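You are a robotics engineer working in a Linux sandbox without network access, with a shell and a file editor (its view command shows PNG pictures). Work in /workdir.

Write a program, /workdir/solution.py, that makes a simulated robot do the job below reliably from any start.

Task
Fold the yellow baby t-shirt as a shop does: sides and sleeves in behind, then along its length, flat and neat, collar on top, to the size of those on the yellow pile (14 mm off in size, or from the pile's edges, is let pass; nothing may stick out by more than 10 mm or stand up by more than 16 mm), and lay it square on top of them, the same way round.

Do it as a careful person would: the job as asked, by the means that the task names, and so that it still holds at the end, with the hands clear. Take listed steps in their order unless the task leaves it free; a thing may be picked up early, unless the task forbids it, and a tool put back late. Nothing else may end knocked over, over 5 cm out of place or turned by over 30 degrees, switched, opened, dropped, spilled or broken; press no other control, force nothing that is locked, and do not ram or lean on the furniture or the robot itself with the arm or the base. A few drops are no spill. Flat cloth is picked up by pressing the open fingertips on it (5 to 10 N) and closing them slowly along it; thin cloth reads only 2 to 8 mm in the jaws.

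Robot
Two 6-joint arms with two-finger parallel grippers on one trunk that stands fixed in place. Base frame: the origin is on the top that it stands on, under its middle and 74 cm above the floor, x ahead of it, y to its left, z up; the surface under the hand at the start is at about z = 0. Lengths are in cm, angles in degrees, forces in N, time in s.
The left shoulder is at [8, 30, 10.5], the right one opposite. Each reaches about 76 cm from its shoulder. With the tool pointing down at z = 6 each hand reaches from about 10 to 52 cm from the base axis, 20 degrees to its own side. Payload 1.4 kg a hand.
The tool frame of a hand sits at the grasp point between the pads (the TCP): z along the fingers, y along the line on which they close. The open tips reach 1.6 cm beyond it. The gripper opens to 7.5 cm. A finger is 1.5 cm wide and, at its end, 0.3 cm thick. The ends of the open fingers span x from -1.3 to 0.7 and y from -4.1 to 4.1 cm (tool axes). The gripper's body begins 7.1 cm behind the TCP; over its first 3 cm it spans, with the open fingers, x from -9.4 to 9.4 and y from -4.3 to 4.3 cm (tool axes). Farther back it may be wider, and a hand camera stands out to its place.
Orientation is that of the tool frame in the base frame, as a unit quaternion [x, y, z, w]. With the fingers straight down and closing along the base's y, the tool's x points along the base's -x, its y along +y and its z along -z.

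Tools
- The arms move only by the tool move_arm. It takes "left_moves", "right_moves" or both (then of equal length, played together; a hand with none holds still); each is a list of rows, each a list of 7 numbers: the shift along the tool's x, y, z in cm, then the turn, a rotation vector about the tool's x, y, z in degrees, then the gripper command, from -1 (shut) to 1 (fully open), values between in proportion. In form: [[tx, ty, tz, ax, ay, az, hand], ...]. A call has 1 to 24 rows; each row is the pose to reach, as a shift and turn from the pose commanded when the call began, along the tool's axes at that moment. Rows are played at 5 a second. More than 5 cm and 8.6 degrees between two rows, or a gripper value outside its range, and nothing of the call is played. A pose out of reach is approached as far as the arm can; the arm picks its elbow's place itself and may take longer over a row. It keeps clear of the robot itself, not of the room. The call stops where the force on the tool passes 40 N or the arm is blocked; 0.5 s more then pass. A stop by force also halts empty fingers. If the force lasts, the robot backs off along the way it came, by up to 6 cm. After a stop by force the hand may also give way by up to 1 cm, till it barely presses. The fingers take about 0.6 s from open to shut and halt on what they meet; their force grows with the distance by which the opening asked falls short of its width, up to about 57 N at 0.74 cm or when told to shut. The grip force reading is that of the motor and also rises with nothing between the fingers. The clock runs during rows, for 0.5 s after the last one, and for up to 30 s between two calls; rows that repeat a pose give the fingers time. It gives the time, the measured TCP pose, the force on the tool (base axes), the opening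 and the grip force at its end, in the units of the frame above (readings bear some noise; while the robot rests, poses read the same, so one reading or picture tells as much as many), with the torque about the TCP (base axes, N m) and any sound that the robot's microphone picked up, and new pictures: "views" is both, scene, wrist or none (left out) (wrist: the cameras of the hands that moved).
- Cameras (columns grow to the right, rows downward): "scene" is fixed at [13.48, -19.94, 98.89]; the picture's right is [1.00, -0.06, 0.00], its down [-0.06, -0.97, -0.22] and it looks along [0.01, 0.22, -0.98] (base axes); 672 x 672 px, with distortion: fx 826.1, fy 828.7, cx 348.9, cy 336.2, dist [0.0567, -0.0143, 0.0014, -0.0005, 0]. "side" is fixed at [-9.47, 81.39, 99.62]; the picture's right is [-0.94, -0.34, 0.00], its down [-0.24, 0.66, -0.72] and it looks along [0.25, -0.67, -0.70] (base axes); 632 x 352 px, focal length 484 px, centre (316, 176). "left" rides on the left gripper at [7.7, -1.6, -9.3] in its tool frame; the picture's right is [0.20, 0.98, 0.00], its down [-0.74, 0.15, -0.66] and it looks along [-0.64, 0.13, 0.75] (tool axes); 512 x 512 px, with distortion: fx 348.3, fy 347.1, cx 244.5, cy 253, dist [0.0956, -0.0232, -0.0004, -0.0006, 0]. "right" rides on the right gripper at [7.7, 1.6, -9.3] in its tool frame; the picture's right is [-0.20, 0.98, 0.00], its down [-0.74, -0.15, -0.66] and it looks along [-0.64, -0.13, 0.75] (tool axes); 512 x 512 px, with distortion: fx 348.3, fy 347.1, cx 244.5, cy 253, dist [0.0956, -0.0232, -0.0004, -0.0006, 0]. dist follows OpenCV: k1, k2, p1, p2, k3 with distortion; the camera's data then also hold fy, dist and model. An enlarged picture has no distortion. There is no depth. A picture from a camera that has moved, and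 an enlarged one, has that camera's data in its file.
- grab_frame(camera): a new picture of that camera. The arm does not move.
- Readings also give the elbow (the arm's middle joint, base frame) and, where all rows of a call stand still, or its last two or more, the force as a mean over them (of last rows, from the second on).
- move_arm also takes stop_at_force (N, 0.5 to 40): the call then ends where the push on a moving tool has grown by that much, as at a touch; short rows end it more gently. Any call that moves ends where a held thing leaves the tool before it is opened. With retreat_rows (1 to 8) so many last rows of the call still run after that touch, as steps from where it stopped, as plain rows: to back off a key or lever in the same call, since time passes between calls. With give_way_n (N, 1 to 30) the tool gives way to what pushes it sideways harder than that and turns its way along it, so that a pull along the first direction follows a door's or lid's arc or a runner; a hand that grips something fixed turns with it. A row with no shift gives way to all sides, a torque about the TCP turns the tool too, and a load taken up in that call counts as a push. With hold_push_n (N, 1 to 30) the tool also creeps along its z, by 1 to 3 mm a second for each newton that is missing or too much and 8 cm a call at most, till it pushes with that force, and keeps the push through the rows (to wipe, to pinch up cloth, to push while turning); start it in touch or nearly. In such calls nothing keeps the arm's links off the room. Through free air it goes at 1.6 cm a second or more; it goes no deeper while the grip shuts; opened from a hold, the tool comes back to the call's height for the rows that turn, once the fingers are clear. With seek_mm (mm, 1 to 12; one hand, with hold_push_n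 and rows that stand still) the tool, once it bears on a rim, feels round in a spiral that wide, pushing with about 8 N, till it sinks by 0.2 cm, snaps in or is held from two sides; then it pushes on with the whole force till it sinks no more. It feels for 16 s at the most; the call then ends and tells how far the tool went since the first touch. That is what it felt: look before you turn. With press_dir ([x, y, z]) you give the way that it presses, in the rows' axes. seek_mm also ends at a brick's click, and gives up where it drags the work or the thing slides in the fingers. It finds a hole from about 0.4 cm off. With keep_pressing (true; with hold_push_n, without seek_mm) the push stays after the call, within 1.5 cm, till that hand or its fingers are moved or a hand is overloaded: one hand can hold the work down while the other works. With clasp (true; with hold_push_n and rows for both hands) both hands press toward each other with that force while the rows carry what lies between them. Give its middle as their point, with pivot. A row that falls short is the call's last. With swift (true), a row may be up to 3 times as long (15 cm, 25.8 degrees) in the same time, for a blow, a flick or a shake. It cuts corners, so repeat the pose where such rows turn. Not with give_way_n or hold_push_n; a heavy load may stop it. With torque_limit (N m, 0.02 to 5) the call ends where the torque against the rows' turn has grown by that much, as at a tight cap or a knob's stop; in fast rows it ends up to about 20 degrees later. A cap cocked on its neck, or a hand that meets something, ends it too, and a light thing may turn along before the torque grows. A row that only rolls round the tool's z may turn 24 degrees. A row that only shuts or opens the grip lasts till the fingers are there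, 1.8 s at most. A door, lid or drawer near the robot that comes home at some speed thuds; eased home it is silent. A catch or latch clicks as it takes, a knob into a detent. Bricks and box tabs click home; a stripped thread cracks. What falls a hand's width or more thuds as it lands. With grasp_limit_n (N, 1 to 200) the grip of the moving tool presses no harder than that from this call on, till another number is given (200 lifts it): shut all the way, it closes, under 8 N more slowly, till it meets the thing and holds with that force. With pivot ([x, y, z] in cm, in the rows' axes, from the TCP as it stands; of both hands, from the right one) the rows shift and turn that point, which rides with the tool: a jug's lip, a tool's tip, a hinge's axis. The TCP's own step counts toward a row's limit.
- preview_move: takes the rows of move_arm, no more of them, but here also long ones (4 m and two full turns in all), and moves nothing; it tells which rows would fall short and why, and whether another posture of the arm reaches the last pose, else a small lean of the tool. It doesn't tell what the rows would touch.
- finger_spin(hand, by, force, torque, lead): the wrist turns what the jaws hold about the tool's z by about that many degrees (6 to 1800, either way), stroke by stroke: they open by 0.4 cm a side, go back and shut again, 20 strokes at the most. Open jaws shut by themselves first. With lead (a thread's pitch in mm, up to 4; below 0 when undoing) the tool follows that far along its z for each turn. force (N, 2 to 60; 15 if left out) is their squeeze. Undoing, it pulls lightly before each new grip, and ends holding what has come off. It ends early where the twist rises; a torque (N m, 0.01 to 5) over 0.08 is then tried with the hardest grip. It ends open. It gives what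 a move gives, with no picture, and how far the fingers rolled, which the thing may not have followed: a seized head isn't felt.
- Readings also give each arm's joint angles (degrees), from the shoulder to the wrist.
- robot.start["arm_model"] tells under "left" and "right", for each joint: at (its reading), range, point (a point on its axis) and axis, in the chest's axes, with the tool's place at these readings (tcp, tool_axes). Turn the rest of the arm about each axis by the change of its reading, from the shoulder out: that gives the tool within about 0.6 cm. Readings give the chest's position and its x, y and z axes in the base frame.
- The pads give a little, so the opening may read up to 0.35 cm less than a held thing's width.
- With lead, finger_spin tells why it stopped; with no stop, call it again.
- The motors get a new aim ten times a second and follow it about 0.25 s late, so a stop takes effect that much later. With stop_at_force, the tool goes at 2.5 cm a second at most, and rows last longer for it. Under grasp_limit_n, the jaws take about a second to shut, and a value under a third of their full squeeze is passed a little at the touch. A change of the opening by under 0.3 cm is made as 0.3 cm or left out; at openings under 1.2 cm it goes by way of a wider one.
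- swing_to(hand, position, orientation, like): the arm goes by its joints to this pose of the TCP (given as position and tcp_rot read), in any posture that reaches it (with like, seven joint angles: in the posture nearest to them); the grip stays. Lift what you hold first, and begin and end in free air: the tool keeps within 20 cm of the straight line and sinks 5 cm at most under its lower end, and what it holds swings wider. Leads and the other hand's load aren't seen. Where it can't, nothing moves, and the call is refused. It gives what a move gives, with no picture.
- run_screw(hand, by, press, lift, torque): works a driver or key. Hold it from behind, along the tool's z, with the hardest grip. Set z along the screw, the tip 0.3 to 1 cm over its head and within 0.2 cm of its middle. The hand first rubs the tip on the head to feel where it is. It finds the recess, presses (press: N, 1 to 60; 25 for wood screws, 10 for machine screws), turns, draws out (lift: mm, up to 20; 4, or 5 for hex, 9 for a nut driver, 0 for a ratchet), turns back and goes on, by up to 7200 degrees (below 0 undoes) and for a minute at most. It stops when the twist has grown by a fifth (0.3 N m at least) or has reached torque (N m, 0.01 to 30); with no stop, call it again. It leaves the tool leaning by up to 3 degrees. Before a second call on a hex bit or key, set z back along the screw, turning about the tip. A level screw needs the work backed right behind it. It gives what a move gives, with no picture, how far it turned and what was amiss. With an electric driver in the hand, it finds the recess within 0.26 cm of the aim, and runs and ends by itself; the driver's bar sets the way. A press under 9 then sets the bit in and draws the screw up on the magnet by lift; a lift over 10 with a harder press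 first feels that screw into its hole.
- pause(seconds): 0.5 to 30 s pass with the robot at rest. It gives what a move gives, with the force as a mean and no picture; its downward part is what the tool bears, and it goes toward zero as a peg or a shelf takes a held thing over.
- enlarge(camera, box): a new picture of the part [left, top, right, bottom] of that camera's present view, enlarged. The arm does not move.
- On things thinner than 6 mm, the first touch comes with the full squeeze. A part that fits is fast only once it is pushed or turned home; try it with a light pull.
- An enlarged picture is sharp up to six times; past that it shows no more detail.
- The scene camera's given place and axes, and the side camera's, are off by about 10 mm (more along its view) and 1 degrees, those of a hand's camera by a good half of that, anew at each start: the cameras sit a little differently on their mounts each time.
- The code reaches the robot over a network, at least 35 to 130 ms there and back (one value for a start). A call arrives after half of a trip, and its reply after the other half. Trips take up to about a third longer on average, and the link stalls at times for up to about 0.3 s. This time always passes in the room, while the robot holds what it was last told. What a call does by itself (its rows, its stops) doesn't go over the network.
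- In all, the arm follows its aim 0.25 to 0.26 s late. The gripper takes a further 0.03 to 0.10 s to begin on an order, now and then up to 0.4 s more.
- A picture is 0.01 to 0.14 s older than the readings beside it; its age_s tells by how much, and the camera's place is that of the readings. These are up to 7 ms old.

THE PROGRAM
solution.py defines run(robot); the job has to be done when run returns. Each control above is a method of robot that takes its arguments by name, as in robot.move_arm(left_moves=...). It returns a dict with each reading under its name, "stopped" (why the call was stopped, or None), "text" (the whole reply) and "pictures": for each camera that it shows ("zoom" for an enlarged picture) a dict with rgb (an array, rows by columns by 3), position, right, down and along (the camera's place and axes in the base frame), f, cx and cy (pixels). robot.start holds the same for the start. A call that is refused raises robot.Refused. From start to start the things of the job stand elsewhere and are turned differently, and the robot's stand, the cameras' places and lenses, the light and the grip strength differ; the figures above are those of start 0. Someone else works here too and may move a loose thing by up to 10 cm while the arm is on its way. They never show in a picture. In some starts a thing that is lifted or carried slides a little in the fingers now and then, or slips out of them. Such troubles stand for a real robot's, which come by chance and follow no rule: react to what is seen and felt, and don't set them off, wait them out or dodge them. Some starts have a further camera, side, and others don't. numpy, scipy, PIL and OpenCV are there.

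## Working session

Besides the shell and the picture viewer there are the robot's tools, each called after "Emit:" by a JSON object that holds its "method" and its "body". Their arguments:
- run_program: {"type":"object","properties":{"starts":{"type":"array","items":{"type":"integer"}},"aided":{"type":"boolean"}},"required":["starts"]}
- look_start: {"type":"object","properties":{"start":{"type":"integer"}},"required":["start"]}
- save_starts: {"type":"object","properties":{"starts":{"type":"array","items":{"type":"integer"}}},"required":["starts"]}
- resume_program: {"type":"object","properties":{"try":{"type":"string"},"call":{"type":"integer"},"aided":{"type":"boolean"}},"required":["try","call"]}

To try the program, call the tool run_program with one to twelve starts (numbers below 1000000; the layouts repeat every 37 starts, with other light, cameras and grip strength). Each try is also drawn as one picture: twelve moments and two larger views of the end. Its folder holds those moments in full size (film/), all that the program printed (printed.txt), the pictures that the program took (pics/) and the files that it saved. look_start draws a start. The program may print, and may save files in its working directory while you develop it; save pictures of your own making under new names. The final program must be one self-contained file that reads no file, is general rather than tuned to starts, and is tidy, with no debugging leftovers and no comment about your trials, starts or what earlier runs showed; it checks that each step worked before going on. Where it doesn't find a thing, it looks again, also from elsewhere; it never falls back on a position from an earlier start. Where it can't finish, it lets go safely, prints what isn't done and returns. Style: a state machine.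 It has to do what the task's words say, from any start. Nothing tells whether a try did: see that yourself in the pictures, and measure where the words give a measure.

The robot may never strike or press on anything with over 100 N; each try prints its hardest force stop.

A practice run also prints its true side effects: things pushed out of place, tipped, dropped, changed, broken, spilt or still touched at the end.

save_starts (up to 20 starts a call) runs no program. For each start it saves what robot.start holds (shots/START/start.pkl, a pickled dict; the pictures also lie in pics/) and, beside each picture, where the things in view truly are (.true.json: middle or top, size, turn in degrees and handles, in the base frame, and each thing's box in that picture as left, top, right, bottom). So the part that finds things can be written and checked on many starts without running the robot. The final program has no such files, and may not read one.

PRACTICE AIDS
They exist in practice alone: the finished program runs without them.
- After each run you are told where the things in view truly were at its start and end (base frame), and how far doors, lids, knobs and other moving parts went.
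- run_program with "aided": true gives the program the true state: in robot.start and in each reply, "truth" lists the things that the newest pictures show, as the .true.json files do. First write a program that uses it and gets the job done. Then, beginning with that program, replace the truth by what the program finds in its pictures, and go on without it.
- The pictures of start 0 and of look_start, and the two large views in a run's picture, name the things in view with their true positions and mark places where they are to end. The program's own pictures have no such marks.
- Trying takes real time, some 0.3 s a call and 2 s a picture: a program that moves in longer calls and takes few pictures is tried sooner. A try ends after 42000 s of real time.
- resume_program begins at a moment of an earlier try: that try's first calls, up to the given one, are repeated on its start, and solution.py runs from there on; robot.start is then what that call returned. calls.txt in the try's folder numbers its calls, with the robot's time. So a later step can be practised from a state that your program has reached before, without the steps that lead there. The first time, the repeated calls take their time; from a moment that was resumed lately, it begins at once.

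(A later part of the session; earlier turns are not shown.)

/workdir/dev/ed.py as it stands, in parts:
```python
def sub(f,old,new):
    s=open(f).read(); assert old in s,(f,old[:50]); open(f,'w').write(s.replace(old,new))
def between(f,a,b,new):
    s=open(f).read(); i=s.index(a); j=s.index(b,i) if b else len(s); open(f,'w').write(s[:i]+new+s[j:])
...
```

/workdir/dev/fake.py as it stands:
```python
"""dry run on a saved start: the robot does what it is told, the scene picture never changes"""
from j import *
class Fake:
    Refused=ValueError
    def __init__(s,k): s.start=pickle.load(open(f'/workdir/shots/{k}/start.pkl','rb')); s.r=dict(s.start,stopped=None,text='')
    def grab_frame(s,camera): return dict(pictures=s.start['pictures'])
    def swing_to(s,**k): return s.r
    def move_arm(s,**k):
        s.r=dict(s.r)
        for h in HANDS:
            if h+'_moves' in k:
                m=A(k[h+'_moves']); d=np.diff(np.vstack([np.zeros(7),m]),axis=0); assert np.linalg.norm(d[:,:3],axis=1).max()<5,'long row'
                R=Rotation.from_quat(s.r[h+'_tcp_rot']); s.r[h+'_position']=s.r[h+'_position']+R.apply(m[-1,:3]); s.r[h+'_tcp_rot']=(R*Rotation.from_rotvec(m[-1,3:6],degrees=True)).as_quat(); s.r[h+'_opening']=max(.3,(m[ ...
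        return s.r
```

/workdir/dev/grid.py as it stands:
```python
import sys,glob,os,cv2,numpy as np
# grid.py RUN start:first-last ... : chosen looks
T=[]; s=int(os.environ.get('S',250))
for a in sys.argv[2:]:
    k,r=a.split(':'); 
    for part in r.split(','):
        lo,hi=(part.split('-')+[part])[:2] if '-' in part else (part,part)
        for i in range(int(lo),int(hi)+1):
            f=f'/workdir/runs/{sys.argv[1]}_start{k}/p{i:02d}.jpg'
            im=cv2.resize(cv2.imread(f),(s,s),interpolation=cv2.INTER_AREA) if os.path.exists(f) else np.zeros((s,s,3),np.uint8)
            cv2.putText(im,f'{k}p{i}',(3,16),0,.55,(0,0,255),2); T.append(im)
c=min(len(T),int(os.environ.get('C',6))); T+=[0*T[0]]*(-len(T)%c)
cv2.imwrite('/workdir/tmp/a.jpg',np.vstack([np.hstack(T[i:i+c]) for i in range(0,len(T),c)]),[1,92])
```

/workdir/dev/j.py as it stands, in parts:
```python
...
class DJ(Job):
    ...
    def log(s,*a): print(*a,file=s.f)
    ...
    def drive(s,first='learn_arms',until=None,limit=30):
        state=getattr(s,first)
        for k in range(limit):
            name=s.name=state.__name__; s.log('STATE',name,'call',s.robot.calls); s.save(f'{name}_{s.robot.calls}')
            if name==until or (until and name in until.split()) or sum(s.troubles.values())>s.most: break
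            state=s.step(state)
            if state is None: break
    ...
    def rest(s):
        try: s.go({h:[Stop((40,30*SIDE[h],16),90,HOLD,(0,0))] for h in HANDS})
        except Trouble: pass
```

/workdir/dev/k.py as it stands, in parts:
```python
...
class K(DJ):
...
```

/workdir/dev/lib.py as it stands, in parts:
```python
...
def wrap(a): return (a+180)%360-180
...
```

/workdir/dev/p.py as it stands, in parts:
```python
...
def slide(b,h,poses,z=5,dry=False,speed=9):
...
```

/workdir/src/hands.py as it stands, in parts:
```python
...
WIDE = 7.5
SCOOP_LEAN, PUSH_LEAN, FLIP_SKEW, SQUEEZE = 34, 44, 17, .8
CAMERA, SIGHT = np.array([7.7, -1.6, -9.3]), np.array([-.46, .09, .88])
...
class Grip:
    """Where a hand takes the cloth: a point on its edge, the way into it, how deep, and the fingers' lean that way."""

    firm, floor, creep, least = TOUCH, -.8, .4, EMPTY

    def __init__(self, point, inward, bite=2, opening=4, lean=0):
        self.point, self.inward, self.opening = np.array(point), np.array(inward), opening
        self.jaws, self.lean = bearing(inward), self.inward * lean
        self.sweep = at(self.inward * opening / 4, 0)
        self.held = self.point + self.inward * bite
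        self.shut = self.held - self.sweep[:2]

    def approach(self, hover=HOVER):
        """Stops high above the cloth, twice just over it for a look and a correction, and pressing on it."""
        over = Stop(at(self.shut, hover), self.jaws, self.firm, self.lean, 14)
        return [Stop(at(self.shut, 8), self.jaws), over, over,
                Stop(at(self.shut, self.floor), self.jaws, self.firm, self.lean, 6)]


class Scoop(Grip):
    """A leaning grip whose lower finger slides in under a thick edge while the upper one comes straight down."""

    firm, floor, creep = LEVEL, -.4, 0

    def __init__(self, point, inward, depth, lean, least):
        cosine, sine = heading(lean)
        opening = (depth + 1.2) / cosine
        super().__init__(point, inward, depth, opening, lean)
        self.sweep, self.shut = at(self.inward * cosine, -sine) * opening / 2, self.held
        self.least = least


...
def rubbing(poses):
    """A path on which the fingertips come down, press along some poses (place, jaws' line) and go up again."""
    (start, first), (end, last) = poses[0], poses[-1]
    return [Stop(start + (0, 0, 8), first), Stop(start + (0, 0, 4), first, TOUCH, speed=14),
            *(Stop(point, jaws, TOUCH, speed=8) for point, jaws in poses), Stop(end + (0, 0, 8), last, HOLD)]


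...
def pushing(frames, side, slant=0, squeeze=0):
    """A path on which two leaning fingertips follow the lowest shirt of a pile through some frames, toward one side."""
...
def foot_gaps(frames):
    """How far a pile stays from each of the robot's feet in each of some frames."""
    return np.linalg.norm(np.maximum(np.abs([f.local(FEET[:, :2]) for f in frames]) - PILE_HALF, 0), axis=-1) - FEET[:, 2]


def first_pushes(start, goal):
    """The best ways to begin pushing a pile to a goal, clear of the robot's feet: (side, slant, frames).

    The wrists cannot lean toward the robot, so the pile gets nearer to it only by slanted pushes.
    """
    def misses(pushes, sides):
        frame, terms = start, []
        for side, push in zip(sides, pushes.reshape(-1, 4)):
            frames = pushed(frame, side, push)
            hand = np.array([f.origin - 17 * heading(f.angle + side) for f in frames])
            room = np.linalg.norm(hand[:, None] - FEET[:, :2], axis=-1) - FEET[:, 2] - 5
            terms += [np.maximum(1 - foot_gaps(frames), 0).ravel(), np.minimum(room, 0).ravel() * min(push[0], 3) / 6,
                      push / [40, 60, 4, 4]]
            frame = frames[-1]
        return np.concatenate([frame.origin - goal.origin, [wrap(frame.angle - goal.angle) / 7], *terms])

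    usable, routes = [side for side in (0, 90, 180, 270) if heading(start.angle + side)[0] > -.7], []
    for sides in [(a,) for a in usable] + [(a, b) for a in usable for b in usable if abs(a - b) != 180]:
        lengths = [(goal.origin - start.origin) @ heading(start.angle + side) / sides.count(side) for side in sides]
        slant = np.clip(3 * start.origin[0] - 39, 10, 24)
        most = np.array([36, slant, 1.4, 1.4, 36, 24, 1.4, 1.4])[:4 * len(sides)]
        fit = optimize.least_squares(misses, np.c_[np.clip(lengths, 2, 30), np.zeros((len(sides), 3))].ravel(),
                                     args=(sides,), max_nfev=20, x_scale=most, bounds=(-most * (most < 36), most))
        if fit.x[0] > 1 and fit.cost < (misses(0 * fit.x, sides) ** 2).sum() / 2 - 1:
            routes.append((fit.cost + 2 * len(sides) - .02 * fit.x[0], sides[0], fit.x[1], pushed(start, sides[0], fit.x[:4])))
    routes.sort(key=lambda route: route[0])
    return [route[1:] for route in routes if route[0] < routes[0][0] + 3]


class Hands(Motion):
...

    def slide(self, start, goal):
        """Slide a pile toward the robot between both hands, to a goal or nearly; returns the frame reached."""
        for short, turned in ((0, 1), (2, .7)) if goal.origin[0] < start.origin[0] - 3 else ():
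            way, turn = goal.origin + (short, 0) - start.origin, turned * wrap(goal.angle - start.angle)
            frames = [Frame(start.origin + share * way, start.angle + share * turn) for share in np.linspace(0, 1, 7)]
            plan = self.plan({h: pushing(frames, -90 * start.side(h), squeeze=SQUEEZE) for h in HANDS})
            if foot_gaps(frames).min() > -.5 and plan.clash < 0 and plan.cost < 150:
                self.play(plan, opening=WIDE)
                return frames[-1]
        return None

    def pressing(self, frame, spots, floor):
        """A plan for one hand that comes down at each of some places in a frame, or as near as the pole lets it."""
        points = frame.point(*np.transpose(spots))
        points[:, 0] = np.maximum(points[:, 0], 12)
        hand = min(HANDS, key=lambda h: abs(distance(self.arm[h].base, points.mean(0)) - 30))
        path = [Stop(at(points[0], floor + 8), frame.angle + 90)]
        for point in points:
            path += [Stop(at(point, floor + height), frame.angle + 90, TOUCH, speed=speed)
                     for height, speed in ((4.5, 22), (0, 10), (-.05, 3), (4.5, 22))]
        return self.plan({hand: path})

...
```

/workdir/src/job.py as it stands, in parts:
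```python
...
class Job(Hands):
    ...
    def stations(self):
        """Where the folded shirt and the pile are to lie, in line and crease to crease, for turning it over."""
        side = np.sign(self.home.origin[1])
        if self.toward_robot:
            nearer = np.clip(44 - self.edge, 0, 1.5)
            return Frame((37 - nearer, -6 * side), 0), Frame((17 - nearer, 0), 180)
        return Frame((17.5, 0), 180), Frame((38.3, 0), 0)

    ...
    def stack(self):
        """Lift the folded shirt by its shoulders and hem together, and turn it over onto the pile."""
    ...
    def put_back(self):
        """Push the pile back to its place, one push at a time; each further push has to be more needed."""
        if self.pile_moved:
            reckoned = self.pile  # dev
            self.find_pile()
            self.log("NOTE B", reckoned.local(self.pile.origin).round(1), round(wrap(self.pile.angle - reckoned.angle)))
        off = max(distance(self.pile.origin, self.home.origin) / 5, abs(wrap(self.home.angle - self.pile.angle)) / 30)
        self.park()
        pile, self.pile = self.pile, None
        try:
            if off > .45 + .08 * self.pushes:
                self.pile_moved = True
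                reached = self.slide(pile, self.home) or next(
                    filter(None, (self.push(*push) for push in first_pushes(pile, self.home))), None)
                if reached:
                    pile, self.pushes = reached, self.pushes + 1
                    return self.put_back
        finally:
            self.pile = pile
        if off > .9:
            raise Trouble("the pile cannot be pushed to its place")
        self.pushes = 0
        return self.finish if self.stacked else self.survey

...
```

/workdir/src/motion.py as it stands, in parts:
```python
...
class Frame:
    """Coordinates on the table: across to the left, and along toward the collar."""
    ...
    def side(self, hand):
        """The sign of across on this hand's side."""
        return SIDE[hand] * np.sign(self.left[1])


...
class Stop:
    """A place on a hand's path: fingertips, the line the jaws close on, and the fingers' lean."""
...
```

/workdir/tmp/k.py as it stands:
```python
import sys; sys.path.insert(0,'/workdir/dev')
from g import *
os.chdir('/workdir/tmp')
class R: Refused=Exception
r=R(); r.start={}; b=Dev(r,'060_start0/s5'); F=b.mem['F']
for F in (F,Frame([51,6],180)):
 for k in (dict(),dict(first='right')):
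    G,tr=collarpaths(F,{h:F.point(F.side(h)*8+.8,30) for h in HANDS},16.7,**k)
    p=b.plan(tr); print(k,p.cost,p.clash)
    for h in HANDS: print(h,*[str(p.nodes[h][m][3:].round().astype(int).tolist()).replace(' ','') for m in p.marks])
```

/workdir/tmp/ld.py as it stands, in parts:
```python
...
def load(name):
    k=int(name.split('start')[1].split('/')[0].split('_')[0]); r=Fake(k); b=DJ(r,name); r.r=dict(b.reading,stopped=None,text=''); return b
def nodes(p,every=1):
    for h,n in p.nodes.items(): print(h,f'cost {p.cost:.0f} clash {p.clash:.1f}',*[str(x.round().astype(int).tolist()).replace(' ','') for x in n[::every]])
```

View /workdir/tmp/a.jpg

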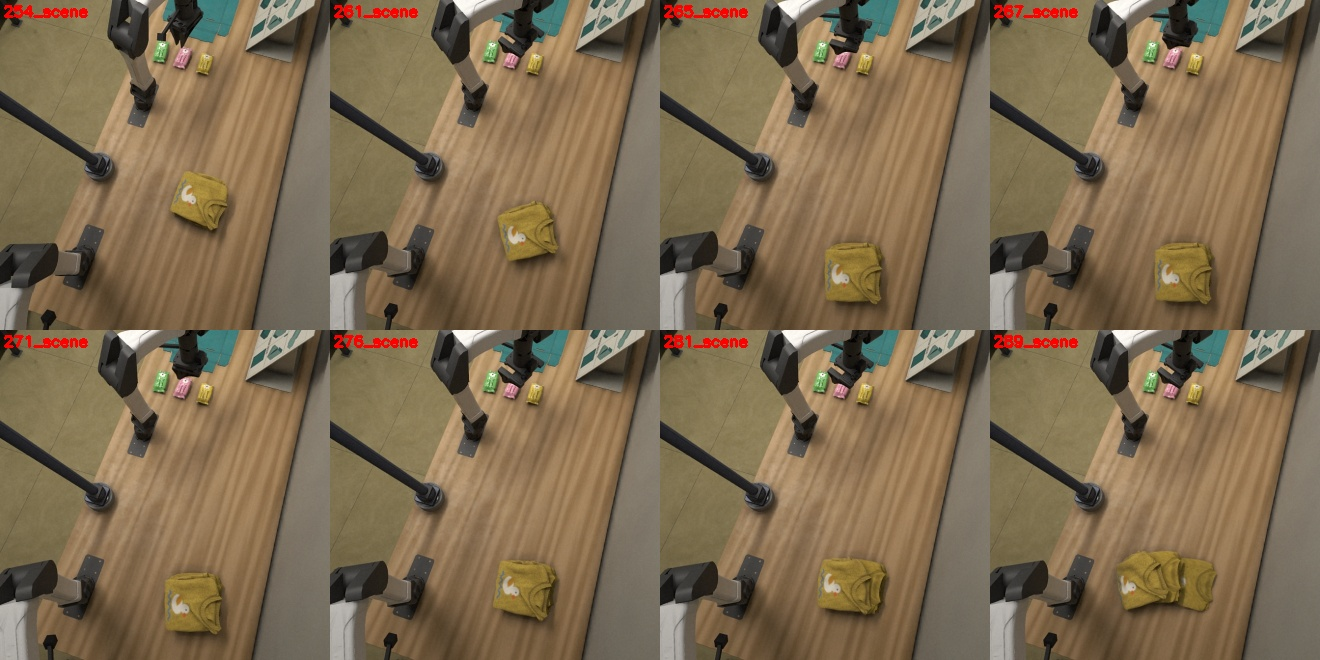

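```bash
cd /workdir && awk '/STATE put_back call 248/,/STATE put_back call 282/' runs/120_start16/log.txt | cut -c1-200 | head -40; echo; for s in 32 36 35; do echo == $s; awk '/STATE put_back/,/STATE finish/' runs/120_start$s/log.txt | grep -vE "^  #.*\[ ?15\.[0-9] +-?[45][09]" | cut -c1-200; done
```

```text
STATE put_back call 248
PILE [ 41.2 -22.6] 19 ([42.1, -23.1, 5.0], 14.0)
NOTE B [ 1.  -0.2] 2
  plan cost=142 clash=-0.2
  #252 t=756 w=2391 |l [17.2 -9.7 13.6] d=[ 0.1 -0.1 -0.4] [299.  22. -40.] o=7.5 f=-2.3 |r [ 30.9 -34.2  14. ] d=[ 0.2 -0.1 -0. ] [-61.  12.  22.] o=7.45 f=1.8
STATE put_back call 252
  plan cost=1 clash=-1.5
  #253 t=762 w=2396 |l [15.2 50.1 14.1] d=[0.2 0.1 0.1] [336.   1.   2.] o=7.5 f=0.9 |r [ 15.1 -49.9  14.1] d=[0.1 0.1 0.1] [-66.   1. -10.] o=7.45 f=1.0
PILE [ 42.1 -18.7] 5 ([41.7, -18.8, 5.0], 4.0)
NOTE B [-6.1 17.4] -24
  plan cost=60 clash=-0.7
  #257 t=778 w=2446 |l [17.1 -9.5 13.8] d=[ 0.   0.1 -0.2] [299.  22. -40.] o=7.5 f=-4.2 |r [ 30.8 -34.   13.9] d=[-0.   0.1 -0.1] [-61.  12.  22.] o=7.45 f=2.1
STATE put_back call 257
  plan cost=1 clash=-1.5
  #258 t=784 w=2451 |l [15.2 49.9 13.9] d=[ 0.2 -0.1 -0.1] [336.   1.   2.] o=7.5 f=3.1 |r [ 15.2 -50.   13.9] d=[ 0.2  0.  -0.1] [-66.   1. -10.] o=7.45 f=0.9
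  plan cost=1 clash=-1.5
  #260 t=787 w=2455 |r [ 28.  -21.3  18.6] d=[ 0.2 -0.2 -0. ] [-108.   14.   25.] o=7.45 f=-2.7
OVER [ 24. -22.] [ 28.9 -20.   31.6]
  plan cost=1 clash=-2.3
  #261 t=789 w=2457 |r [ 36.9 -20.7  21.8] d=[ 0.1 -0.1  0.1] [-108.   14.   25.] o=7.45 f=-4.0
OVER [ 38. -19.] [ 37.8 -19.5  34.7]
  plan cost=1 clash=-2.0
  #262 t=793 w=2460 |r [ 15.2 -49.9  14.2] d=[0.2 0.1 0.2] [-51.   9. -10.] o=7.45 f=-2.6
PILE [ 39.  -18.9] 13 ([41.4, -18.1, 5.0], 6.0)
NOTE B [-4.8 14.6] -16
  plan cost=73 clash=-0.6
  #265 t=809 w=2513 |l [17.1 -9.6 13.8] d=[ 0.  -0.  -0.2] [299.  22. -40.] o=7.5 f=-2.6 |r [ 30.7 -34.   13.9] d=[-0.1  0.  -0.1] [-61.  12.  22.] o=7.45 f=-0.8
STATE put_back call 265
  plan cost=1 clash=-1.5
  #266 t=815 w=2517 |l [15.1 50.  13.9] d=[ 0.1  0.  -0.1] [336.   1.   2.] o=7.5 f=2.3 |r [ 15.  -49.9  14. ] d=[ 0.   0.1 -0. ] [-66.   1. -10.] o=7.45 f=-1.7
  plan cost=1 clash=-1.5
  #268 t=818 w=2521 |r [ 27.9 -21.2  18.5] d=[ 0.1 -0.1 -0.1] [-108.   14.   25.] o=7.45 f=1.5
OVER [ 24. -22.] [ 28.1 -19.9  29.6]
  plan cost=1 clash=-1.5
  #269 t=820 w=2523 |r [ 29.  -21.5  19.6] d=[ 0.1 -0.  -0.1] [-108.   14.   25.] o=7.45 f=1.9
OVER [ 30. -20.] [ 29.1 -20.2  30.6]
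  plan cost=1 clash=-1.4
  #270 t=822 w=2526 |r [ 30.5 -21.3  20.7] d=[ 0.1 -0.1  0. ] [-108.   14.   25.] o=7.45 f=-3.4
OVER [ 31. -20.] [ 31.  -20.2  32.9]
  plan cost=1 clash=-1.6

== 32
STATE put_back call 225
  plan cost=1 clash=-2.1
  #226 t=620 w=2407 |r [ 14.5 -49.8  14. ] d=[-0.5  0.2  0. ] [-36.   9. -10.] o=7.49 f=3.0
  plan cost=3 clash=-1.5
  #229 t=643 w=2478 |l [ 24.2 -18.6  13.4] d=[ 0.2  0.1 -0.6] [-67.  18. -42.] o=7.49 f=-1.5
STATE put_back call 229
  plan cost=1 clash=-2.2
  #231 t=650 w=2483 |l [14.8 49.8 14. ] d=[-0.2 -0.2  0. ] [-9.  9.  2.] o=7.49 f=2.0
PILE [ 30.7 -34.1] 25 ([30.0, -32.6, 5.0], 25.0)
NOTE B [-2.7  3.6] 2
  plan cost=104 clash=-0.4
  #234 t=663 w=2512 |l [ 19.4 -21.2  13.3] d=[ 0.3  0.1 -0.7] [-61.  22. -41.] o=7.49 f=-1.8 |r [ 32.7 -45.9  13.9] d=[ 0.   0.1 -0.1] [-61.  13.   6.] o=7.49 f=-1.5
STATE put_back call 234
  plan cost=2 clash=-1.5
PILE [ 28.6 -34.9] 22 ([28.0, -33.3, 5.0], 22.0)
NOTE B [-2.3  1.8] -7
STATE finish call 237
== 36
STATE put_back call 238
  plan cost=2 clash=-1.5
  plan cost=81 clash=-0.5
  #242 t=643 w=2380 |r [25.6 15.4 13.7] d=[ 0.3  0.1 -0.3] [96. -3. 46.] o=7.52 f=-4.0
STATE put_back call 242
  plan cost=1 clash=-2.0
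  plan cost=1 clash=-2.1
  #246 t=656 w=2391 |l [29.3 33.9 18.6] d=[ 0.1  0.3 -0. ] [138.  24. -14.] o=7.52 f=-1.8
OVER [23. 32.] [31.6 32.7 33. ]
  plan cost=1 clash=-2.2
PILE [25.8 30.7] 178 ([25.1, 31.6, 5.0], 178.0)
NOTE B [-1.1 -0.4] -8
STATE finish call 247
== 35
STATE put_back call 230
  plan cost=2 clash=-2.1
  plan cost=6 clash=-1.2
  #234 t=621 w=2160 |r [19.4 11.2 13.7] d=[ 0.1 -0.  -0.3] [77. 10. 45.] o=7.47 f=-1.6
STATE put_back call 234
  plan cost=1 clash=-1.8
  #235 t=626 w=2165 |r [ 15.  -50.3  13.8] d=[ 0.  -0.3 -0.2] [24.  9. -2.] o=7.47 f=2.3
PILE [23.3 23.7] 166 ([23.6, 24.6, 5.0], 167.0)
NOTE B [1.1 0.5] -1
  plan cost=38 clash=-1.2
  #239 t=643 w=2236 |l [21.4 38.  13.9] d=[ 0.  -0.  -0.1] [-82.  15.  29.] o=7.5 f=-0.2
STATE put_back call 239
  plan cost=1 clash=-1.5
  plan cost=0 clash=-2.0
  #243 t=654 w=2246 |l [20.2 51.6 20.7] d=[-0.1  0.2  0.1] [188.  27.   9.] o=7.5 f=3.2
OVER [22. 52.] [22.3 52.  34.2]
  plan cost=2 clash=-1.9
PILE [25. 52.] 167 ([24.0, 52.3, 5.0], 169.0)
NOTE B [-0.3 -3. ] -6
STATE finish call 244
```

```bash
cd /workdir && for s in 2 4; do echo == $s; grep -E "^STATE|^SHIRT" runs/120_start$s/log.txt | awk '/^STATE/{st=$2} /^SHIRT/{printf "%s:%s ", $2, substr(st,1,9)}'; echo; done; grep -B6 -A4 "TROUBLE stopped" runs/120_start2/log.txt runs/120_start16/log.txt -h | cut -c1-220
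```

```text
== 2
1:look_over 2:look_over 3:look_over 4:look_over 5:look_over 6:draw_out 7:look_over 8:look_over 9:look_over 10:draw_out 11:look_over 12:look_over 13:look_over 14:check_sid 15:check_sid 16:fold_leng 17:check_len 18:press 19:turn_pack 20:look_over 21:look_over 22:look_over 23:look_over 24:look_over 25:look_over 26:look_over 27:look_over 28:check_sid 29:check_sid 30:check_sid 31:fold_leng 32:check_len 33:press 34:turn_pack 35:turn_pack 36:turn_pack 37:stack 
== 4
1:look_over 2:look_over 3:look_over 4:look_over 5:look_over 6:look_over 7:check_sid 8:check_sid 9:check_sid 10:fold_leng 11:check_sid 12:fold_leng 13:check_len 14:press 15:turn_pack 16:look_over 17:look_over 18:look_over 19:look_over 20:look_over 21:look_over 22:look_over 23:draw_out 24:look_over 25:look_over 26:look_over 27:draw_out 28:look_over 29:look_over 30:look_over 31:check_sid 32:check_sid 33:check_sid 34:fold_leng 35:check_len 36:press 37:turn_pack 38:turn_pack 39:turn_pack 
  #321 t=926 w=3187 |r [ 15.  -50.1  14. ] d=[ 0.  -0.1  0. ] [-51.   9.  -2.] o=7.48 f=-2.2
PILE [37.  -0.1] 349
STATE fetch_pile call 322
PILE [37.  -0.1] 349
  plan cost=2 clash=-1.7
  #324 t=936 w=3201 |r [37.1 -0.1  6.2] d=[0. 0. 0.] [-56.   0.   1.] o=7.48 f=-0.7
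TROUBLE stopped in row 21 (right hand): the force on the tool passed its limit at 40 N (the readings are from after the stop); the commanded pose is now the measured one
  #325 t=938 w=3202 |l [15.1 50.  14.1] d=[ 0.1 -0.   0.1] [-24.   9.  10.] o=2.53 f=-1.7 |r [37.1 -0.1  6.2] d=[ 0. -0. -0.] [-56.   0.   1.] o=2.46 f=0.6
  #326 t=938 w=3203 |r [37.1 -0.1  7.1] d=[ 0.   0.  -0.1] [-56.   0.   1.] o=2.46 f=-1.5
  #327 t=940 w=3204 |r [37.2 -0.2 11.2] d=[ 0.1 -0.1  0. ] [-56.   0.   1.] o=2.46 f=-4.2
  plan cost=1 clash=-1.5
--
hem 30 -12 16 -1.1
hem 34 -5 17 -0.9
  plan cost=16 clash=-1.3
  #141 t=346 w=920 |l [15.9  6.2  3.3] d=[-0.   0.1  0. ] [-184.   -2.  -28.] o=3.4 f=2.5 |r [15.  -5.9  3.4] d=[-0.  -0.1  0.1] [176.   2.  28.] o=3.4 f=1.8
  plan cost=4 clash=-1.5
  #143 t=348 w=927 |l [15.9  6.3  1.5] d=[0. 0. 0.] [176.  -2. -28.] o=3.4 f=1.8 |r [15.  -5.8  1.1] d=[0. 0. 0.] [176.   2.  28.] o=3.4 f=1.0
TROUBLE stopped in row 4 (right hand): the force on the tool passed its limit at 40 N (the readings are from after the stop); the commanded pose is now the measured one
  #144 t=349 w=932 |l [15.9  6.2  1.5] d=[-0.  -0.1 -0. ] [176.  -2. -28.] o=2.51 f=0.5 |r [15.  -5.8  1.1] d=[0. 0. 0.] [176.   2.  28.] o=2.51 f=-0.9
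  #145 t=350 w=937 |l [16.   7.3  2.3] d=[ 0.  -0.1 -0.2] [176.  -2. -28.] o=2.51 f=-1.5 |r [14.9 -6.9  2. ] d=[-0.   0.1 -0.1] [176.   2.  28.] o=2.51 f=-0.5
  #146 t=352 w=941 |l [16.   7.3  6.2] d=[ 0.  -0.1 -0.2] [176.  -2. -28.] o=2.51 f=-1.7 |r [14.9 -7.1  6. ] d=[-0.1 -0.1 -0.1] [176.   2.  28.] o=2.51 f=-2.6
  plan cost=4 clash=-1.5
```

```bash
cd /workdir && S=215 C=6 python3 dev/grid.py 120 2:11-13,15,16,19 4:6,9,12,13,15,25 2:4,5,7,8,9 4:26
```

```text
(no output)
```

View /workdir/tmp/a.jpg

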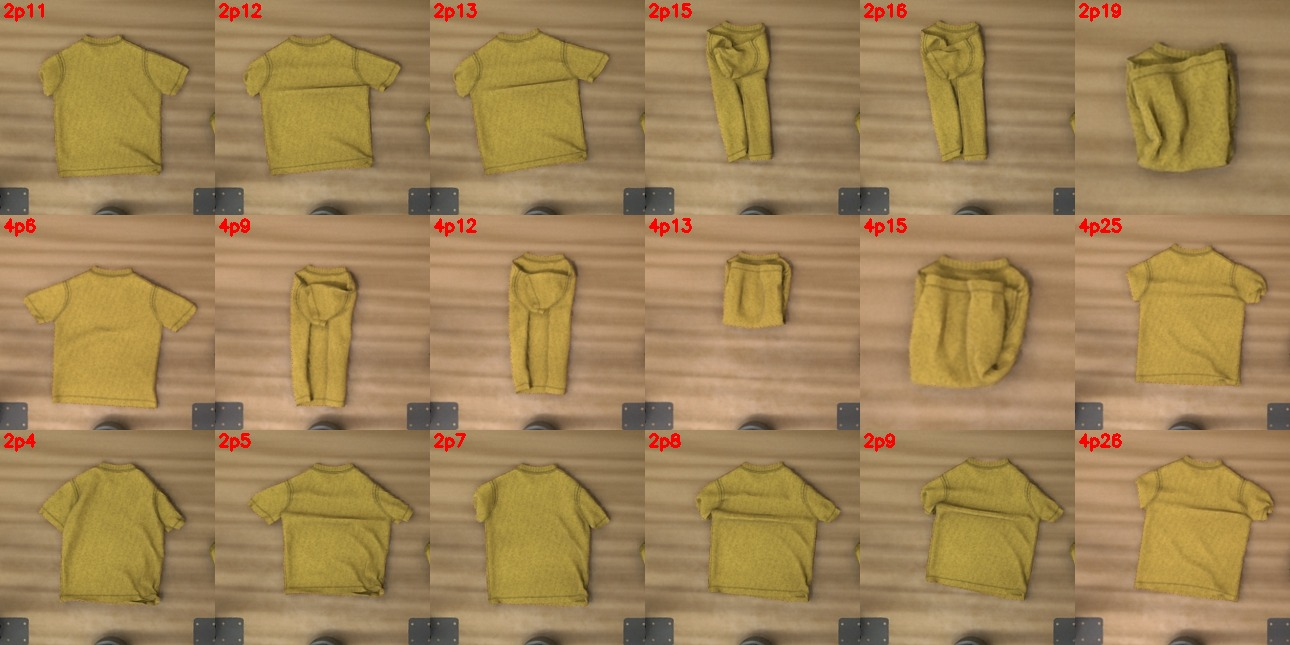

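```bash
cd /workdir && python3 - <<'E'
import re,glob,numpy as np,collections
R=collections.defaultdict(list)
for f in glob.glob('runs/1[12][08]_start*/log.txt'):
    st=''
    for l in open(f):
        if l.startswith('STATE'): st=l.split()[1]
        for m in re.finditer(r'\|([lr]) \[([^\]]*)\] d=\[([^\]]*)\] \[([^\]]*)\] o=([\d.]+) f=([-\d.]+)',l):
            p=np.array(m[2].split(),float); d=np.array(m[3].split(),float)
            r=np.hypot(p[0]-6,abs(p[1]*(1 if m[1]=='l' else -1)-30))
            if d[2]>.5: R[st,int(r//8*8)].append((d[2],float(m[6]),p[2]))
for k in sorted(R):
    a=np.array(R[k]); print(k,len(a),'d',a[:,0].mean().round(2),a[:,0].max(),'f',a[:,1].mean().round(1),a[:,1].max(),'k',np.median(a[:,1]/a[:,0]).round(1))
E
awk '/STATE fetch_pile call 317/,/STATE stack/' runs/120_start2/log.txt | grep -E "PILE|#" | cut -c1-150 | head -8; sed -n 318,325p runs/120_start2/calls.txt
```

```text
('check_sides', 16) 1 d 0.6 0.6 f 1.3 1.3 k 2.2
('draw_sleeves', 32) 1 d 0.6 0.6 f 1.3 1.3 k 2.2
('finish', 32) 2 d 0.8 0.9 f 1.0 3.7 k 0.9
('fold_length', 16) 17 d 1.17 1.7 f 7.9 27.5 k 1.2
('fold_length', 24) 47 d 0.79 1.3 f 8.6 18.5 k 14.9
('fold_length', 32) 1 d 0.6 0.6 f 1.1 1.1 k 1.8
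('fold_length', 40) 1 d 0.7 0.7 f -0.8 -0.8 k -1.1
('fold_side', 24) 35 d 0.91 1.2 f 6.7 9.5 k 7.7
('fold_side', 32) 60 d 0.95 1.2 f 5.6 10.3 k 5.4
('look_over', 16) 6 d 0.78 1.2 f -0.7 3.9 k -2.1
('press_sides', 40) 4 d 0.98 1.3 f -1.3 0.6 k -1.3
('smooth', 24) 41 d 0.96 1.5 f 4.8 10.6 k 5.7
('smooth', 32) 52 d 0.78 1.1 f 4.2 9.2 k 5.6
('smooth', 40) 26 d 1.03 1.4 f 2.9 6.4 k 3.0
('spread', 16) 123 d 1.05 2.1 f 8.5 16.0 k 9.4
('spread', 24) 112 d 1.21 2.9 f 7.2 15.6 k 7.5
('spread', 32) 146 d 1.12 2.3 f 5.1 12.4 k 5.1
('spread', 40) 27 d 1.19 1.9 f 5.2 8.8 k 4.5
('spread', 48) 17 d 1.08 1.5 f 2.5 6.7 k 1.8
('stack', 16) 2 d 0.9 1.0 f 15.4 16.2 k 17.4
('stack', 24) 26 d 0.75 1.1 f 4.5 18.3 k 3.2
('stack', 32) 13 d 0.73 0.8 f 3.3 5.4 k 4.2
('stack', 40) 24 d 0.78 1.0 f 2.3 4.8 k 3.1
('survey', 16) 1 d 0.6 0.6 f 3.1 3.1 k 5.2
('take_off', 24) 4 d 1.05 1.1 f 5.4 7.3 k 5.8
('take_off', 40) 2 d 1.6 1.6 f 8.4 8.8 k 5.3
('tuck_hem', 16) 14 d 1.16 1.4 f 11.9 16.2 k 10.7
('tuck_hem', 24) 14 d 1.1 1.3 f 9.4 11.9 k 8.6
('turn_over', 16) 102 d 1.16 1.4 f 10.6 16.0 k 9.7
('turn_over', 24) 7 d 1.39 1.6 f 8.9 10.1 k 5.8
('turn_over', 32) 52 d 0.99 1.2 f 6.0 10.5 k 5.7
('turn_over', 40) 88 d 1.09 1.4 f 6.2 11.1 k 5.6
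PILE [ 23.1 -33.8] 24 ([22.9, -33.7, 5.0], 24.0)
  #320 t=921 w=3184 |r [38.4  1.4 12. ] d=[ 0.2 -0.1 -0.2] [-40.   8.   8.] o=7.48 f=-2.8
  #321 t=926 w=3187 |r [ 15.  -50.1  14. ] d=[ 0.  -0.1  0. ] [-51.   9.  -2.] o=7.48 f=-2.2
PILE [37.  -0.1] 349
PILE [37.  -0.1] 349
  #324 t=936 w=3201 |r [37.1 -0.1  6.2] d=[0. 0. 0.] [-56.   0.   1.] o=7.48 f=-0.7
  #325 t=938 w=3202 |l [15.1 50.  14.1] d=[ 0.1 -0.   0.1] [-24.   9.  10.] o=2.53 f=-1.7 |r [37.1 -0.1  6.2] d=[ 0. -0. -0.] [-56.   0.   1.] o=2.46 
  #326 t=938 w=3203 |r [37.1 -0.1  7.1] d=[ 0.   0.  -0.1] [-56.   0.   1.] o=2.46 f=-1.5
318 908.6 s grab_frame
319 916.3 s move_arm
320 921.3 s move_arm
321 925.8 s move_arm
322 925.8 s grab_frame
323 926.4 s grab_frame
324 936.1 s move_arm
325 937.5 s move_arm
```

```bash
cd /workdir && cat tmp/ld.py dev/k.py dev/ed.py; cat tmp/d13.py; cd tmp/dry && export PYTHONPATH=$PYTHONPATH:/workdir/tmp && python3 - <<'E'
from ld import *
b=load('120_start36/put_back_238')
print(b.pile.origin,b.pile.angle,b.home.origin,b.home.angle)
P=[]; op=b.play
def play(p,*a,**k): P.append(p); op(p,*a,**k)
b.play=play
b.put_back(); nodes(P[-1]); print(P[-1].cost)
E
grep PILE /workdir/runs/120_start36/log.txt; grep -E "NOTE (laid|square|end)" /workdir/runs/118_start{3,9,21,25}/log.txt | grep end | cut -c1-250
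```

```text
import sys; sys.path.insert(0,'/workdir/dev')
from fake import *
class Halt(Exception): pass
def load(name):
    k=int(name.split('start')[1].split('/')[0].split('_')[0]); r=Fake(k); b=DJ(r,name); r.r=dict(b.reading,stopped=None,text=''); return b
def nodes(p,every=1):
    for h,n in p.nodes.items(): print(h,f'cost {p.cost:.0f} clash {p.clash:.1f}',*[str(x.round().astype(int).tolist()).replace(' ','') for x in n[::every]])
"""flip study"""
from j import *
class Done(Exception): pass
class K(DJ):
    def snap(s,hands,half=14):
        c=np.mean([s.tip(h) for h in hands],0)
        s.n+=1; s.picture(f'p{s.n:02d}',s.scene(),Frame(c[:2],0),13,c[2])
        if s.stop_at is not None and s.last.done>=s.last.marks[s.stop_at]: raise Done
    stop_at=None
    def wr(s,hands=HANDS):
        for h in hands:
            v=View(s.robot.grab_frame(camera=h)['pictures'][h]); m=np.clip(v.pixels(s.tip(h)).astype(int),150,362)
            s.n+=1; cv2.imwrite(f'p{s.n:02d}.jpg',v.rgb[m[1]-150:m[1]+150,m[0]-150:m[0]+150,::-1])
def sub(f,old,new):
    s=open(f).read(); assert old in s,(f,old[:50]); open(f,'w').write(s.replace(old,new))
def between(f,a,b,new):
    s=open(f).read(); i=s.index(a); j=s.index(b,i) if b else len(s); open(f,'w').write(s[:i]+new+s[j:])
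M,V,H,J=('/workdir/src/'+n+'.py' for n in('motion','vision','hands','job')); D='/workdir/dev/j.py'
from ld import *
import glob,re
# every state of a run, dry: prints the worst plan played
run,pat=sys.argv[1],sys.argv[2]
for f in sorted(glob.glob(f'/workdir/runs/{run}*/*.pkl')):
    st=re.sub(r'_\d+\.pkl','',f.split('/')[-1])
    if not re.fullmatch(pat,st): continue
    b=load(f[14:-4]); b.find_shirt=lambda *a,**k:b.shape; b.confirm=lambda s:None; b.offset=lambda h,s:np.zeros(2); b.find_pile=lambda:None; b.pinch=lambda g:None
    b.from_above=lambda *a:b.shape; P=[]; play=b.play; b.play=lambda p,*a,**k:(P.append((p.cost,p.clash)),play(p,*a,**k))
    if st=='stack':
        fit=FOLDED.fit; job.FOLDED.fit=lambda *a:b.pile
        if not b.toward_robot: b.pile=Frame(b.pile.origin+(float(os.environ.get('X',.8)),0),b.pile.angle)
    try: r=getattr(b,st)(); r=r and r.__name__
    except Trouble as e: r='T '+str(e)
    if st=='stack': job.FOLDED.fit=fit
    print(f[18:-4].replace('start',''),'>',r,*([f'{max(p[0] for p in P):.0f} {max(p[1] for p in P):.1f}'] if P else []),end=' | ')
[15.87189731  0.0821474 ] -185.6718516179579 [25.73287983 29.43733744] -170.689070720181
right cost 81 clash -0.5 [15,-50,14,-36,17,-2] [20,-46,14,-28,15,4] [24,-41,14,-21,14,10] [26,-36,14,-13,13,17] [26,-30,14,-6,11,23] [24,-24,15,2,10,29] [22,-20,15,9,9,27] [18,-16,15,17,7,25] [13,-14,15,24,6,23] [13,-14,13,39,6,23] [13,-13,11,54,5,22] [13,-13,9,69,5,13] [13,-13,7,84,4,12] [13,-13,4,84,4,4] [13,-12,1,84,4,4] [13,-10,1,84,4,20] [14,-7,1,84,4,20] [14,-3,1,82,6,36] [15,0,1,79,8,43] [16,4,1,76,10,43] [18,8,1,74,12,42] [20,11,1,79,8,43] [22,14,1,85,4,44] [23,18,1,90,0,44] [25,22,1,96,-4,44] [25,19,1,96,-4,44] [25,17,2,96,-4,44] [25,16,5,96,-4,44] [25,15,8,96,-4,44] [25,15,11,96,-4,45] [25,15,14,96,-3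,46]
81.27359939058888
PILE [25.7 29.4] 189 ([25.9, 29.5, 5.0], 188.0)
PILE [25.7 32.5] 189 ([25.8, 32.5, 5.0], 189.0)
PILE [25.7 32.4] 191 ([25.8, 32.5, 5.0], 189.0)
PILE [25.7 32.5] 189 ([25.8, 32.5, 5.0], 189.0)
PILE [15.9  0.1] 174
PILE [15.9  0.1] 174
PILE [25.8 30.7] 178 ([25.1, 31.6, 5.0], 178.0)
/workdir/runs/118_start3/log.txt:NOTE end top 9.4 mid [-0.3 -1.2] neck [-1.3  7. ] c [7.2,-7.6] [-6.5,-9.0] [-7.5,6.2] [6.5,6.9] P [-0.1 -0.7] -5 [0.4,0.4] [0.8,0.8]
/workdir/runs/118_start9/log.txt:NOTE end top 9.5 mid [-0.4 -0.8] neck [-0.7  8.2] c [-6.6,-8.1] [-8.6,6.2] [5.8,7.4] [7.2,-8.0] P [-0.7  0.3] -4 [-1.1,0.4] [-1.1,1.2]
/workdir/runs/118_start21/log.txt:NOTE end top 9.6 mid [ 0.3 -1.7] neck [-2.8  5. ] c [-7.2,-9.4] [-7.8,5.1] [7.6,6.4] [8.1,-8.6] P [ 0.9 -0.3] 0 [-0.7,0.1] [0.2,0.4]
/workdir/runs/118_start25/log.txt:NOTE end top 9.2 mid [ 0.1 -0.7] neck [-0.7  8.5] c [-6.8,-8.0] [-8.5,5.4] [6.9,7.0] [6.5,-7.9] P [-0.4  0.5] -1 [-0.8,0.3] [0.3,0.6]
```

```bash
cd /workdir && cp -r src tmp/src_120 && cat > tmp/e30.py <<'E'
import sys; sys.path.insert(0,'/workdir/dev')
from ed import *
sub(H,"SCOOP_LEAN, PUSH_LEAN, FLIP_SKEW, SQUEEZE = 34, 44, 17, .8","SCOOP_LEAN, PUSH_LEAN, FLIP_SKEW, SQUEEZE = 34, 44, 17, 1.8")
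sub(H,"slant = np.clip(3 * start.origin[0] - 39, 10, 24)","slant = np.clip(5 * start.origin[0] - 75, 3, 24)")
sub(H,"""            *(Stop(point, jaws, TOUCH, speed=8) for point, jaws in poses), Stop(end + (0, 0, 8), last, HOLD)]""",
"""            Stop(start, first, TOUCH, speed=4), *(Stop(point, jaws, TOUCH, speed=8) for point, jaws in poses[1:]),
            Stop(end + (0, 0, 8), last, HOLD)]""")
sub(H,"firm, floor, creep, least = TOUCH, -.8, .4, EMPTY","firm, floor, creep, landing, least = TOUCH, -.8, .4, 6, EMPTY")
sub(H,"self.jaws, self.firm, self.lean, 6)]","self.jaws, self.firm, self.lean, self.landing)]")
sub(H,"firm, floor, creep = LEVEL, -.4, 0","firm, floor, creep, landing = LEVEL, -.4, 0, 3.5")
sub(H,'''        """Slide a pile toward the robot between both hands, to a goal or nearly; returns the frame reached."""
        for short, turned in ((0, 1), (2, .7)) if goal.origin[0] < start.origin[0] - 3 else ():
''','''        """Slide a pile toward the robot between both hands; returns the frame reached.

        For a goal well to the side, it ends where a push to that side can take over.
        """
        aside, least = goal.origin[1] - start.origin[1], 3
        if abs(aside) > 6:
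            drift = aside * np.tan(np.radians(start.angle + wrap(goal.angle - start.angle) / 2))
            goal, least = Frame((max(goal.origin[0] + drift, 18.5), start.origin[1]), start.angle), 3 + abs(aside) / 10
        for short, turned in ((0, 1), (2, .7)) if goal.origin[0] < start.origin[0] - least else ():
''')
E
python3 tmp/e30.py; cd tmp/dry && export PYTHONPATH=$PYTHONPATH:/workdir/tmp && python3 - <<'E'
from ld import *
import time
def go(name,home=None):
    b=load(name); b.find_pile=lambda:None
    if home: b.home=Frame(home[:2],home[2])
    P=[]; op=b.play
    def play(p,*a,**k): P.append(p); op(p,*a,**k)
    b.play=play; out=[]
    while b.put_back()==b.put_back:
        p=P[-1]; low=np.vstack([n[n[:,2]<1.3][1:-1] for n in p.nodes.values()]); out.append(f"{''.join(h[0] for h in p.nodes)} c{p.cost:.0f} lean{np.linalg.norm(low[:,4:],axis=1).min():.0f} {b.pile.origin.round()} {wrap(b.pile.angle):.0f}")
    print(home,*out,sep=' | ')
go('120_start36/put_back_238')
for h in [(22,-26,1),(23,-32,23),(24,-22,330),(25,-27,16),(24,-22,29),(31,-23,36),(24,-18,341),(27,-27,339),(31,-24,326),(30,-31,38),(30,-24,351),(26,-34,28),(31,-31,332)]: go('120_start16/put_back_233',h)
E
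```

```text
None | r c68 lean20 [25. 30.] 179
(22, -26, 1) | lr c5 lean44 [23. -1.] -4 | l c1 lean44 [ 23. -26.] 3
(23, -32, 23) | lr c8 lean44 [18. -1.] -4 | l c1 lean44 [ 24. -32.] 17
(24, -22, 330) | lr c5 lean44 [30. -1.] -4 | l c2 lean44 [ 24. -22.] -30
(25, -27, 16) | lr c5 lean44 [22. -1.] -4 | l c1 lean44 [ 25. -27.] 16
(24, -22, 29) | lr c5 lean44 [19. -1.] -4 | l c2 lean44 [ 24. -22.] 27
(31, -23, 36) | lr c5 lean44 [25. -1.] -4 | l c1 lean44 [ 31. -23.] 29
(24, -18, 341) | lr c5 lean44 [27. -1.] -4 | l c2 lean44 [ 24. -18.] -19
(27, -27, 339) | l c3 lean44 [ 27. -27.] -21
(31, -24, 326) | l c3 lean44 [ 31. -24.] -34
(30, -31, 38) | lr c5 lean44 [21. -1.] -4 | l c1 lean44 [ 30. -31.] 38
(30, -24, 351) | l c3 lean44 [ 30. -24.] -9
(26, -34, 28) | lr c7 lean44 [19. -1.] -4 | l c1 lean44 [ 26. -34.] 26
(31, -31, 332) | l c15 lean44 [ 31. -31.] -28
```

```bash
cd /workdir && cat > tmp/e31.py <<'E'
import sys; sys.path.insert(0,'/workdir/dev')
from ed import *
between(H,'    def slide(self','    def pressing(','''    def slide(self, start, goal, limit):
        """Slide a pile toward the robot between both hands, if the plan costs less than a limit; returns the frame reached.

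        For a goal well to the side, it ends where a push to that side can take over.
        """
        aside = goal.origin[1] - start.origin[1]
        if abs(aside) > 6:
            drift = aside * np.tan(np.radians(start.angle + wrap(goal.angle - start.angle) / 2))
            goal = Frame((max(goal.origin[0] + drift, 18.5), start.origin[1]), start.angle)
        for short, turned in ((0, 1), (2, .7)) if goal.origin[0] < start.origin[0] - 3 else ():
            way, turn = goal.origin + (short, 0) - start.origin, turned * wrap(goal.angle - start.angle)
            frames = [Frame(start.origin + share * way, start.angle + share * turn) for share in np.linspace(0, 1, 7)]
            plan = self.plan({h: pushing(frames, -90 * start.side(h), squeeze=SQUEEZE) for h in HANDS})
            if foot_gaps(frames).min() > -.5 and plan.clash < 0 and plan.cost < limit:
                self.play(plan, opening=WIDE)
                return frames[-1]
        return None

''')
sub(J,"self.slide(pile, self.home) or next(","self.slide(pile, self.home, 40 + 50 * self.troubles[\"put_back\"]) or next(")
E
python3 tmp/e31.py; cat > tmp/d19.py <<'E'
from ld import *
def go(name,home=None,pile=None):
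    b=load(name); b.find_pile=lambda:None
    if home: b.home=Frame(home[:2],home[2])
    if pile: b.pile=Frame(pile[:2],pile[2])
    P=[]; op=b.play
    def play(p,*a,**k): P.append(p); op(p,*a,**k)
    b.play=play; out=[]
    try:
      while b.put_back()==b.put_back:
        p=P[-1]; low=np.vstack([n[n[:,2]<1.3][2:-1] for n in p.nodes.values()]); out.append(f"{''.join(h[0] for h in p.nodes)} c{p.cost:.0f} lean{np.linalg.norm(low[:,4:],axis=1).min():.0f} {b.pile.origin.round()} {wrap(b.pile.angle):.0f}")
    except Trouble as e: out.append('TROUBLE')
    print(home,pile or '',*out,sep=' | ')
E
cd tmp/dry && export PYTHONPATH=$PYTHONPATH:/workdir/tmp && python3 - <<'E'
from d19 import *
for p in [(15.9,0,180),(15.9,1.5,174),(15.9,3,174),(17,0,174),(17,-1.5,180),(17,1.5,174)]: go('120_start36/put_back_238',None,p)
for p in [(17,0,174),(17,-1.5,180),(16,-1,180)]: go('120_start35/put_back_230',None,p)
E
```

```text
None | (15.9, 0, 180) | r c26 lean44 [24. 30.] 179
None | (15.9, 1.5, 174) | r c49 lean44 [25. 30.] 178
None | (15.9, 3, 174) | r c31 lean44 [25. 30.] 176
None | (17, 0, 174) | r c66 lean44 [26. 29.] -172
None | (17, -1.5, 180) | r c34 lean44 [26. 29.] -172
None | (17, 1.5, 174) | r c48 lean44 [26. 29.] -174
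None | (17, 0, 174) | r c70 lean36 [25. 28.] 174 | l c23 lean36 [22. 52.] 172
None | (17, -1.5, 180) | r c41 lean36 [25. 28.] 174 | l c26 lean36 [22. 52.] 172
None | (16, -1, 180) | r c42 lean36 [24. 26.] 165 | l c31 lean36 [22. 52.] 172
```

```bash
cd /workdir && sed -i 's/low=np.vstack(\[n\[n\[:,2\]<1.3\]\[2:-1\] for n in p.nodes.values()\])/low=np.vstack([n[p.marks[3]:p.marks[-4]+1] for n in p.nodes.values()])/' tmp/d19.py && cd tmp/dry && export PYTHONPATH=$PYTHONPATH:/workdir/tmp && python3 - <<'E'
from d19 import *
for p in [(15.9,0,180),(15.9,1.5,174),(15.9,3,174)]: go('120_start36/put_back_238',None,p)
for p in [(17,0,174),(17,0,180),(17,-1.5,180),(17,1.5,180),(17,0,186),(18.5,0,180)]: go('120_start35/put_back_230',None,p)
import glob
for f in sorted(glob.glob('/workdir/runs/1[12][08]_start*/stack_*.pkl')):
  out=[]
  for y in (-1.5,0,1.5,3):
    b=load(f[14:-4]); 
    if not b.toward_robot: break
    b.find_shirt=lambda *a,**k:b.shape; b.confirm=lambda s:None; b.offset=lambda h,s:np.zeros(2); b.pinch=lambda g:None
    b.from_above=lambda *a:b.shape; P=[]; play=b.play; b.play=lambda p,*a,**k:(P.append((p.cost,p.clash)),play(p,*a,**k))
    o=b.pile; b.pile=Frame((o.origin[0],y),o.angle); fit=FOLDED.fit; job.FOLDED.fit=lambda *a:b.pile
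    try: b.stack()
    except Trouble as e: pass
    job.FOLDED.fit=fit; out.append(f'{max(p[0] for p in P):.0f} {max(p[1] for p in P):.1f}' if P else '-')
  if out: print(f[14:-4],o.origin.round(1),round(o.angle%360),*out,sep=' | ')
E
```

```text
None | (15.9, 0, 180) | r c26 lean36 [24. 30.] 179
None | (15.9, 1.5, 174) | r c49 lean28 [25. 30.] 178
None | (15.9, 3, 174) | r c31 lean36 [25. 30.] 176
None | (17, 0, 174) | r c70 lean20 [25. 28.] 174 | l c23 lean36 [22. 52.] 172
None | (17, 0, 180) | r c32 lean36 [25. 28.] 174 | l c24 lean36 [22. 52.] 172
None | (17, -1.5, 180) | r c41 lean28 [25. 28.] 174 | l c26 lean36 [22. 52.] 172
None | (17, 1.5, 180) | r c21 lean36 [25. 28.] 173 | l c23 lean36 [22. 52.] 172
None | (17, 0, 186) | r c3 lean44 [25. 27.] 172 | l c26 lean36 [22. 52.] 172
None | (18.5, 0, 180) | r c9 lean44 [25. 29.] 176 | l c23 lean36 [22. 52.] 172
118_start21/stack_200 | [17.1  0.3] | 186 | 32 -0.8 | 30 -0.8 | 26 -0.8 | 32 -0.9
118_start3/stack_153 | [16.7  0.7] | 173 | 29 -0.8 | 30 -0.8 | 32 -1.2 | 35 -0.8
118_start9/stack_155 | [16.9  0.4] | 183 | 31 -0.9 | 29 -0.9 | 30 -0.9 | 31 -1.0
120_start35/stack_195 | [16.1 -0.3] | 186 | 36 -1.2 | 33 -0.8 | 29 -0.8 | 29 -0.8
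120_start36/stack_181 | [15.9  0.1] | 174 | 29 -0.9 | 32 -0.9 | 34 -1.0 | 40 -1.0
```

```bash
cd /workdir && python3 - <<'E'
import sys; sys.path.insert(0,'/workdir/dev')
from ed import *
sub(J,"Frame((17 - nearer, 0), 180)","Frame((17 - nearer, 2 * side), 180)")
E
cat > solution.py <<'E'
import sys; sys.path.insert(0,'/workdir/dev')
from k import *
def run(robot):
    b=K(robot,'120_start16/put_back_233'); b.n=0
    try: b.drive('put_back',limit=6)
    except Exception: b.log(traceback.format_exc()); print('CRASH')
    b.rest()
E
```

```text
(no output)
```

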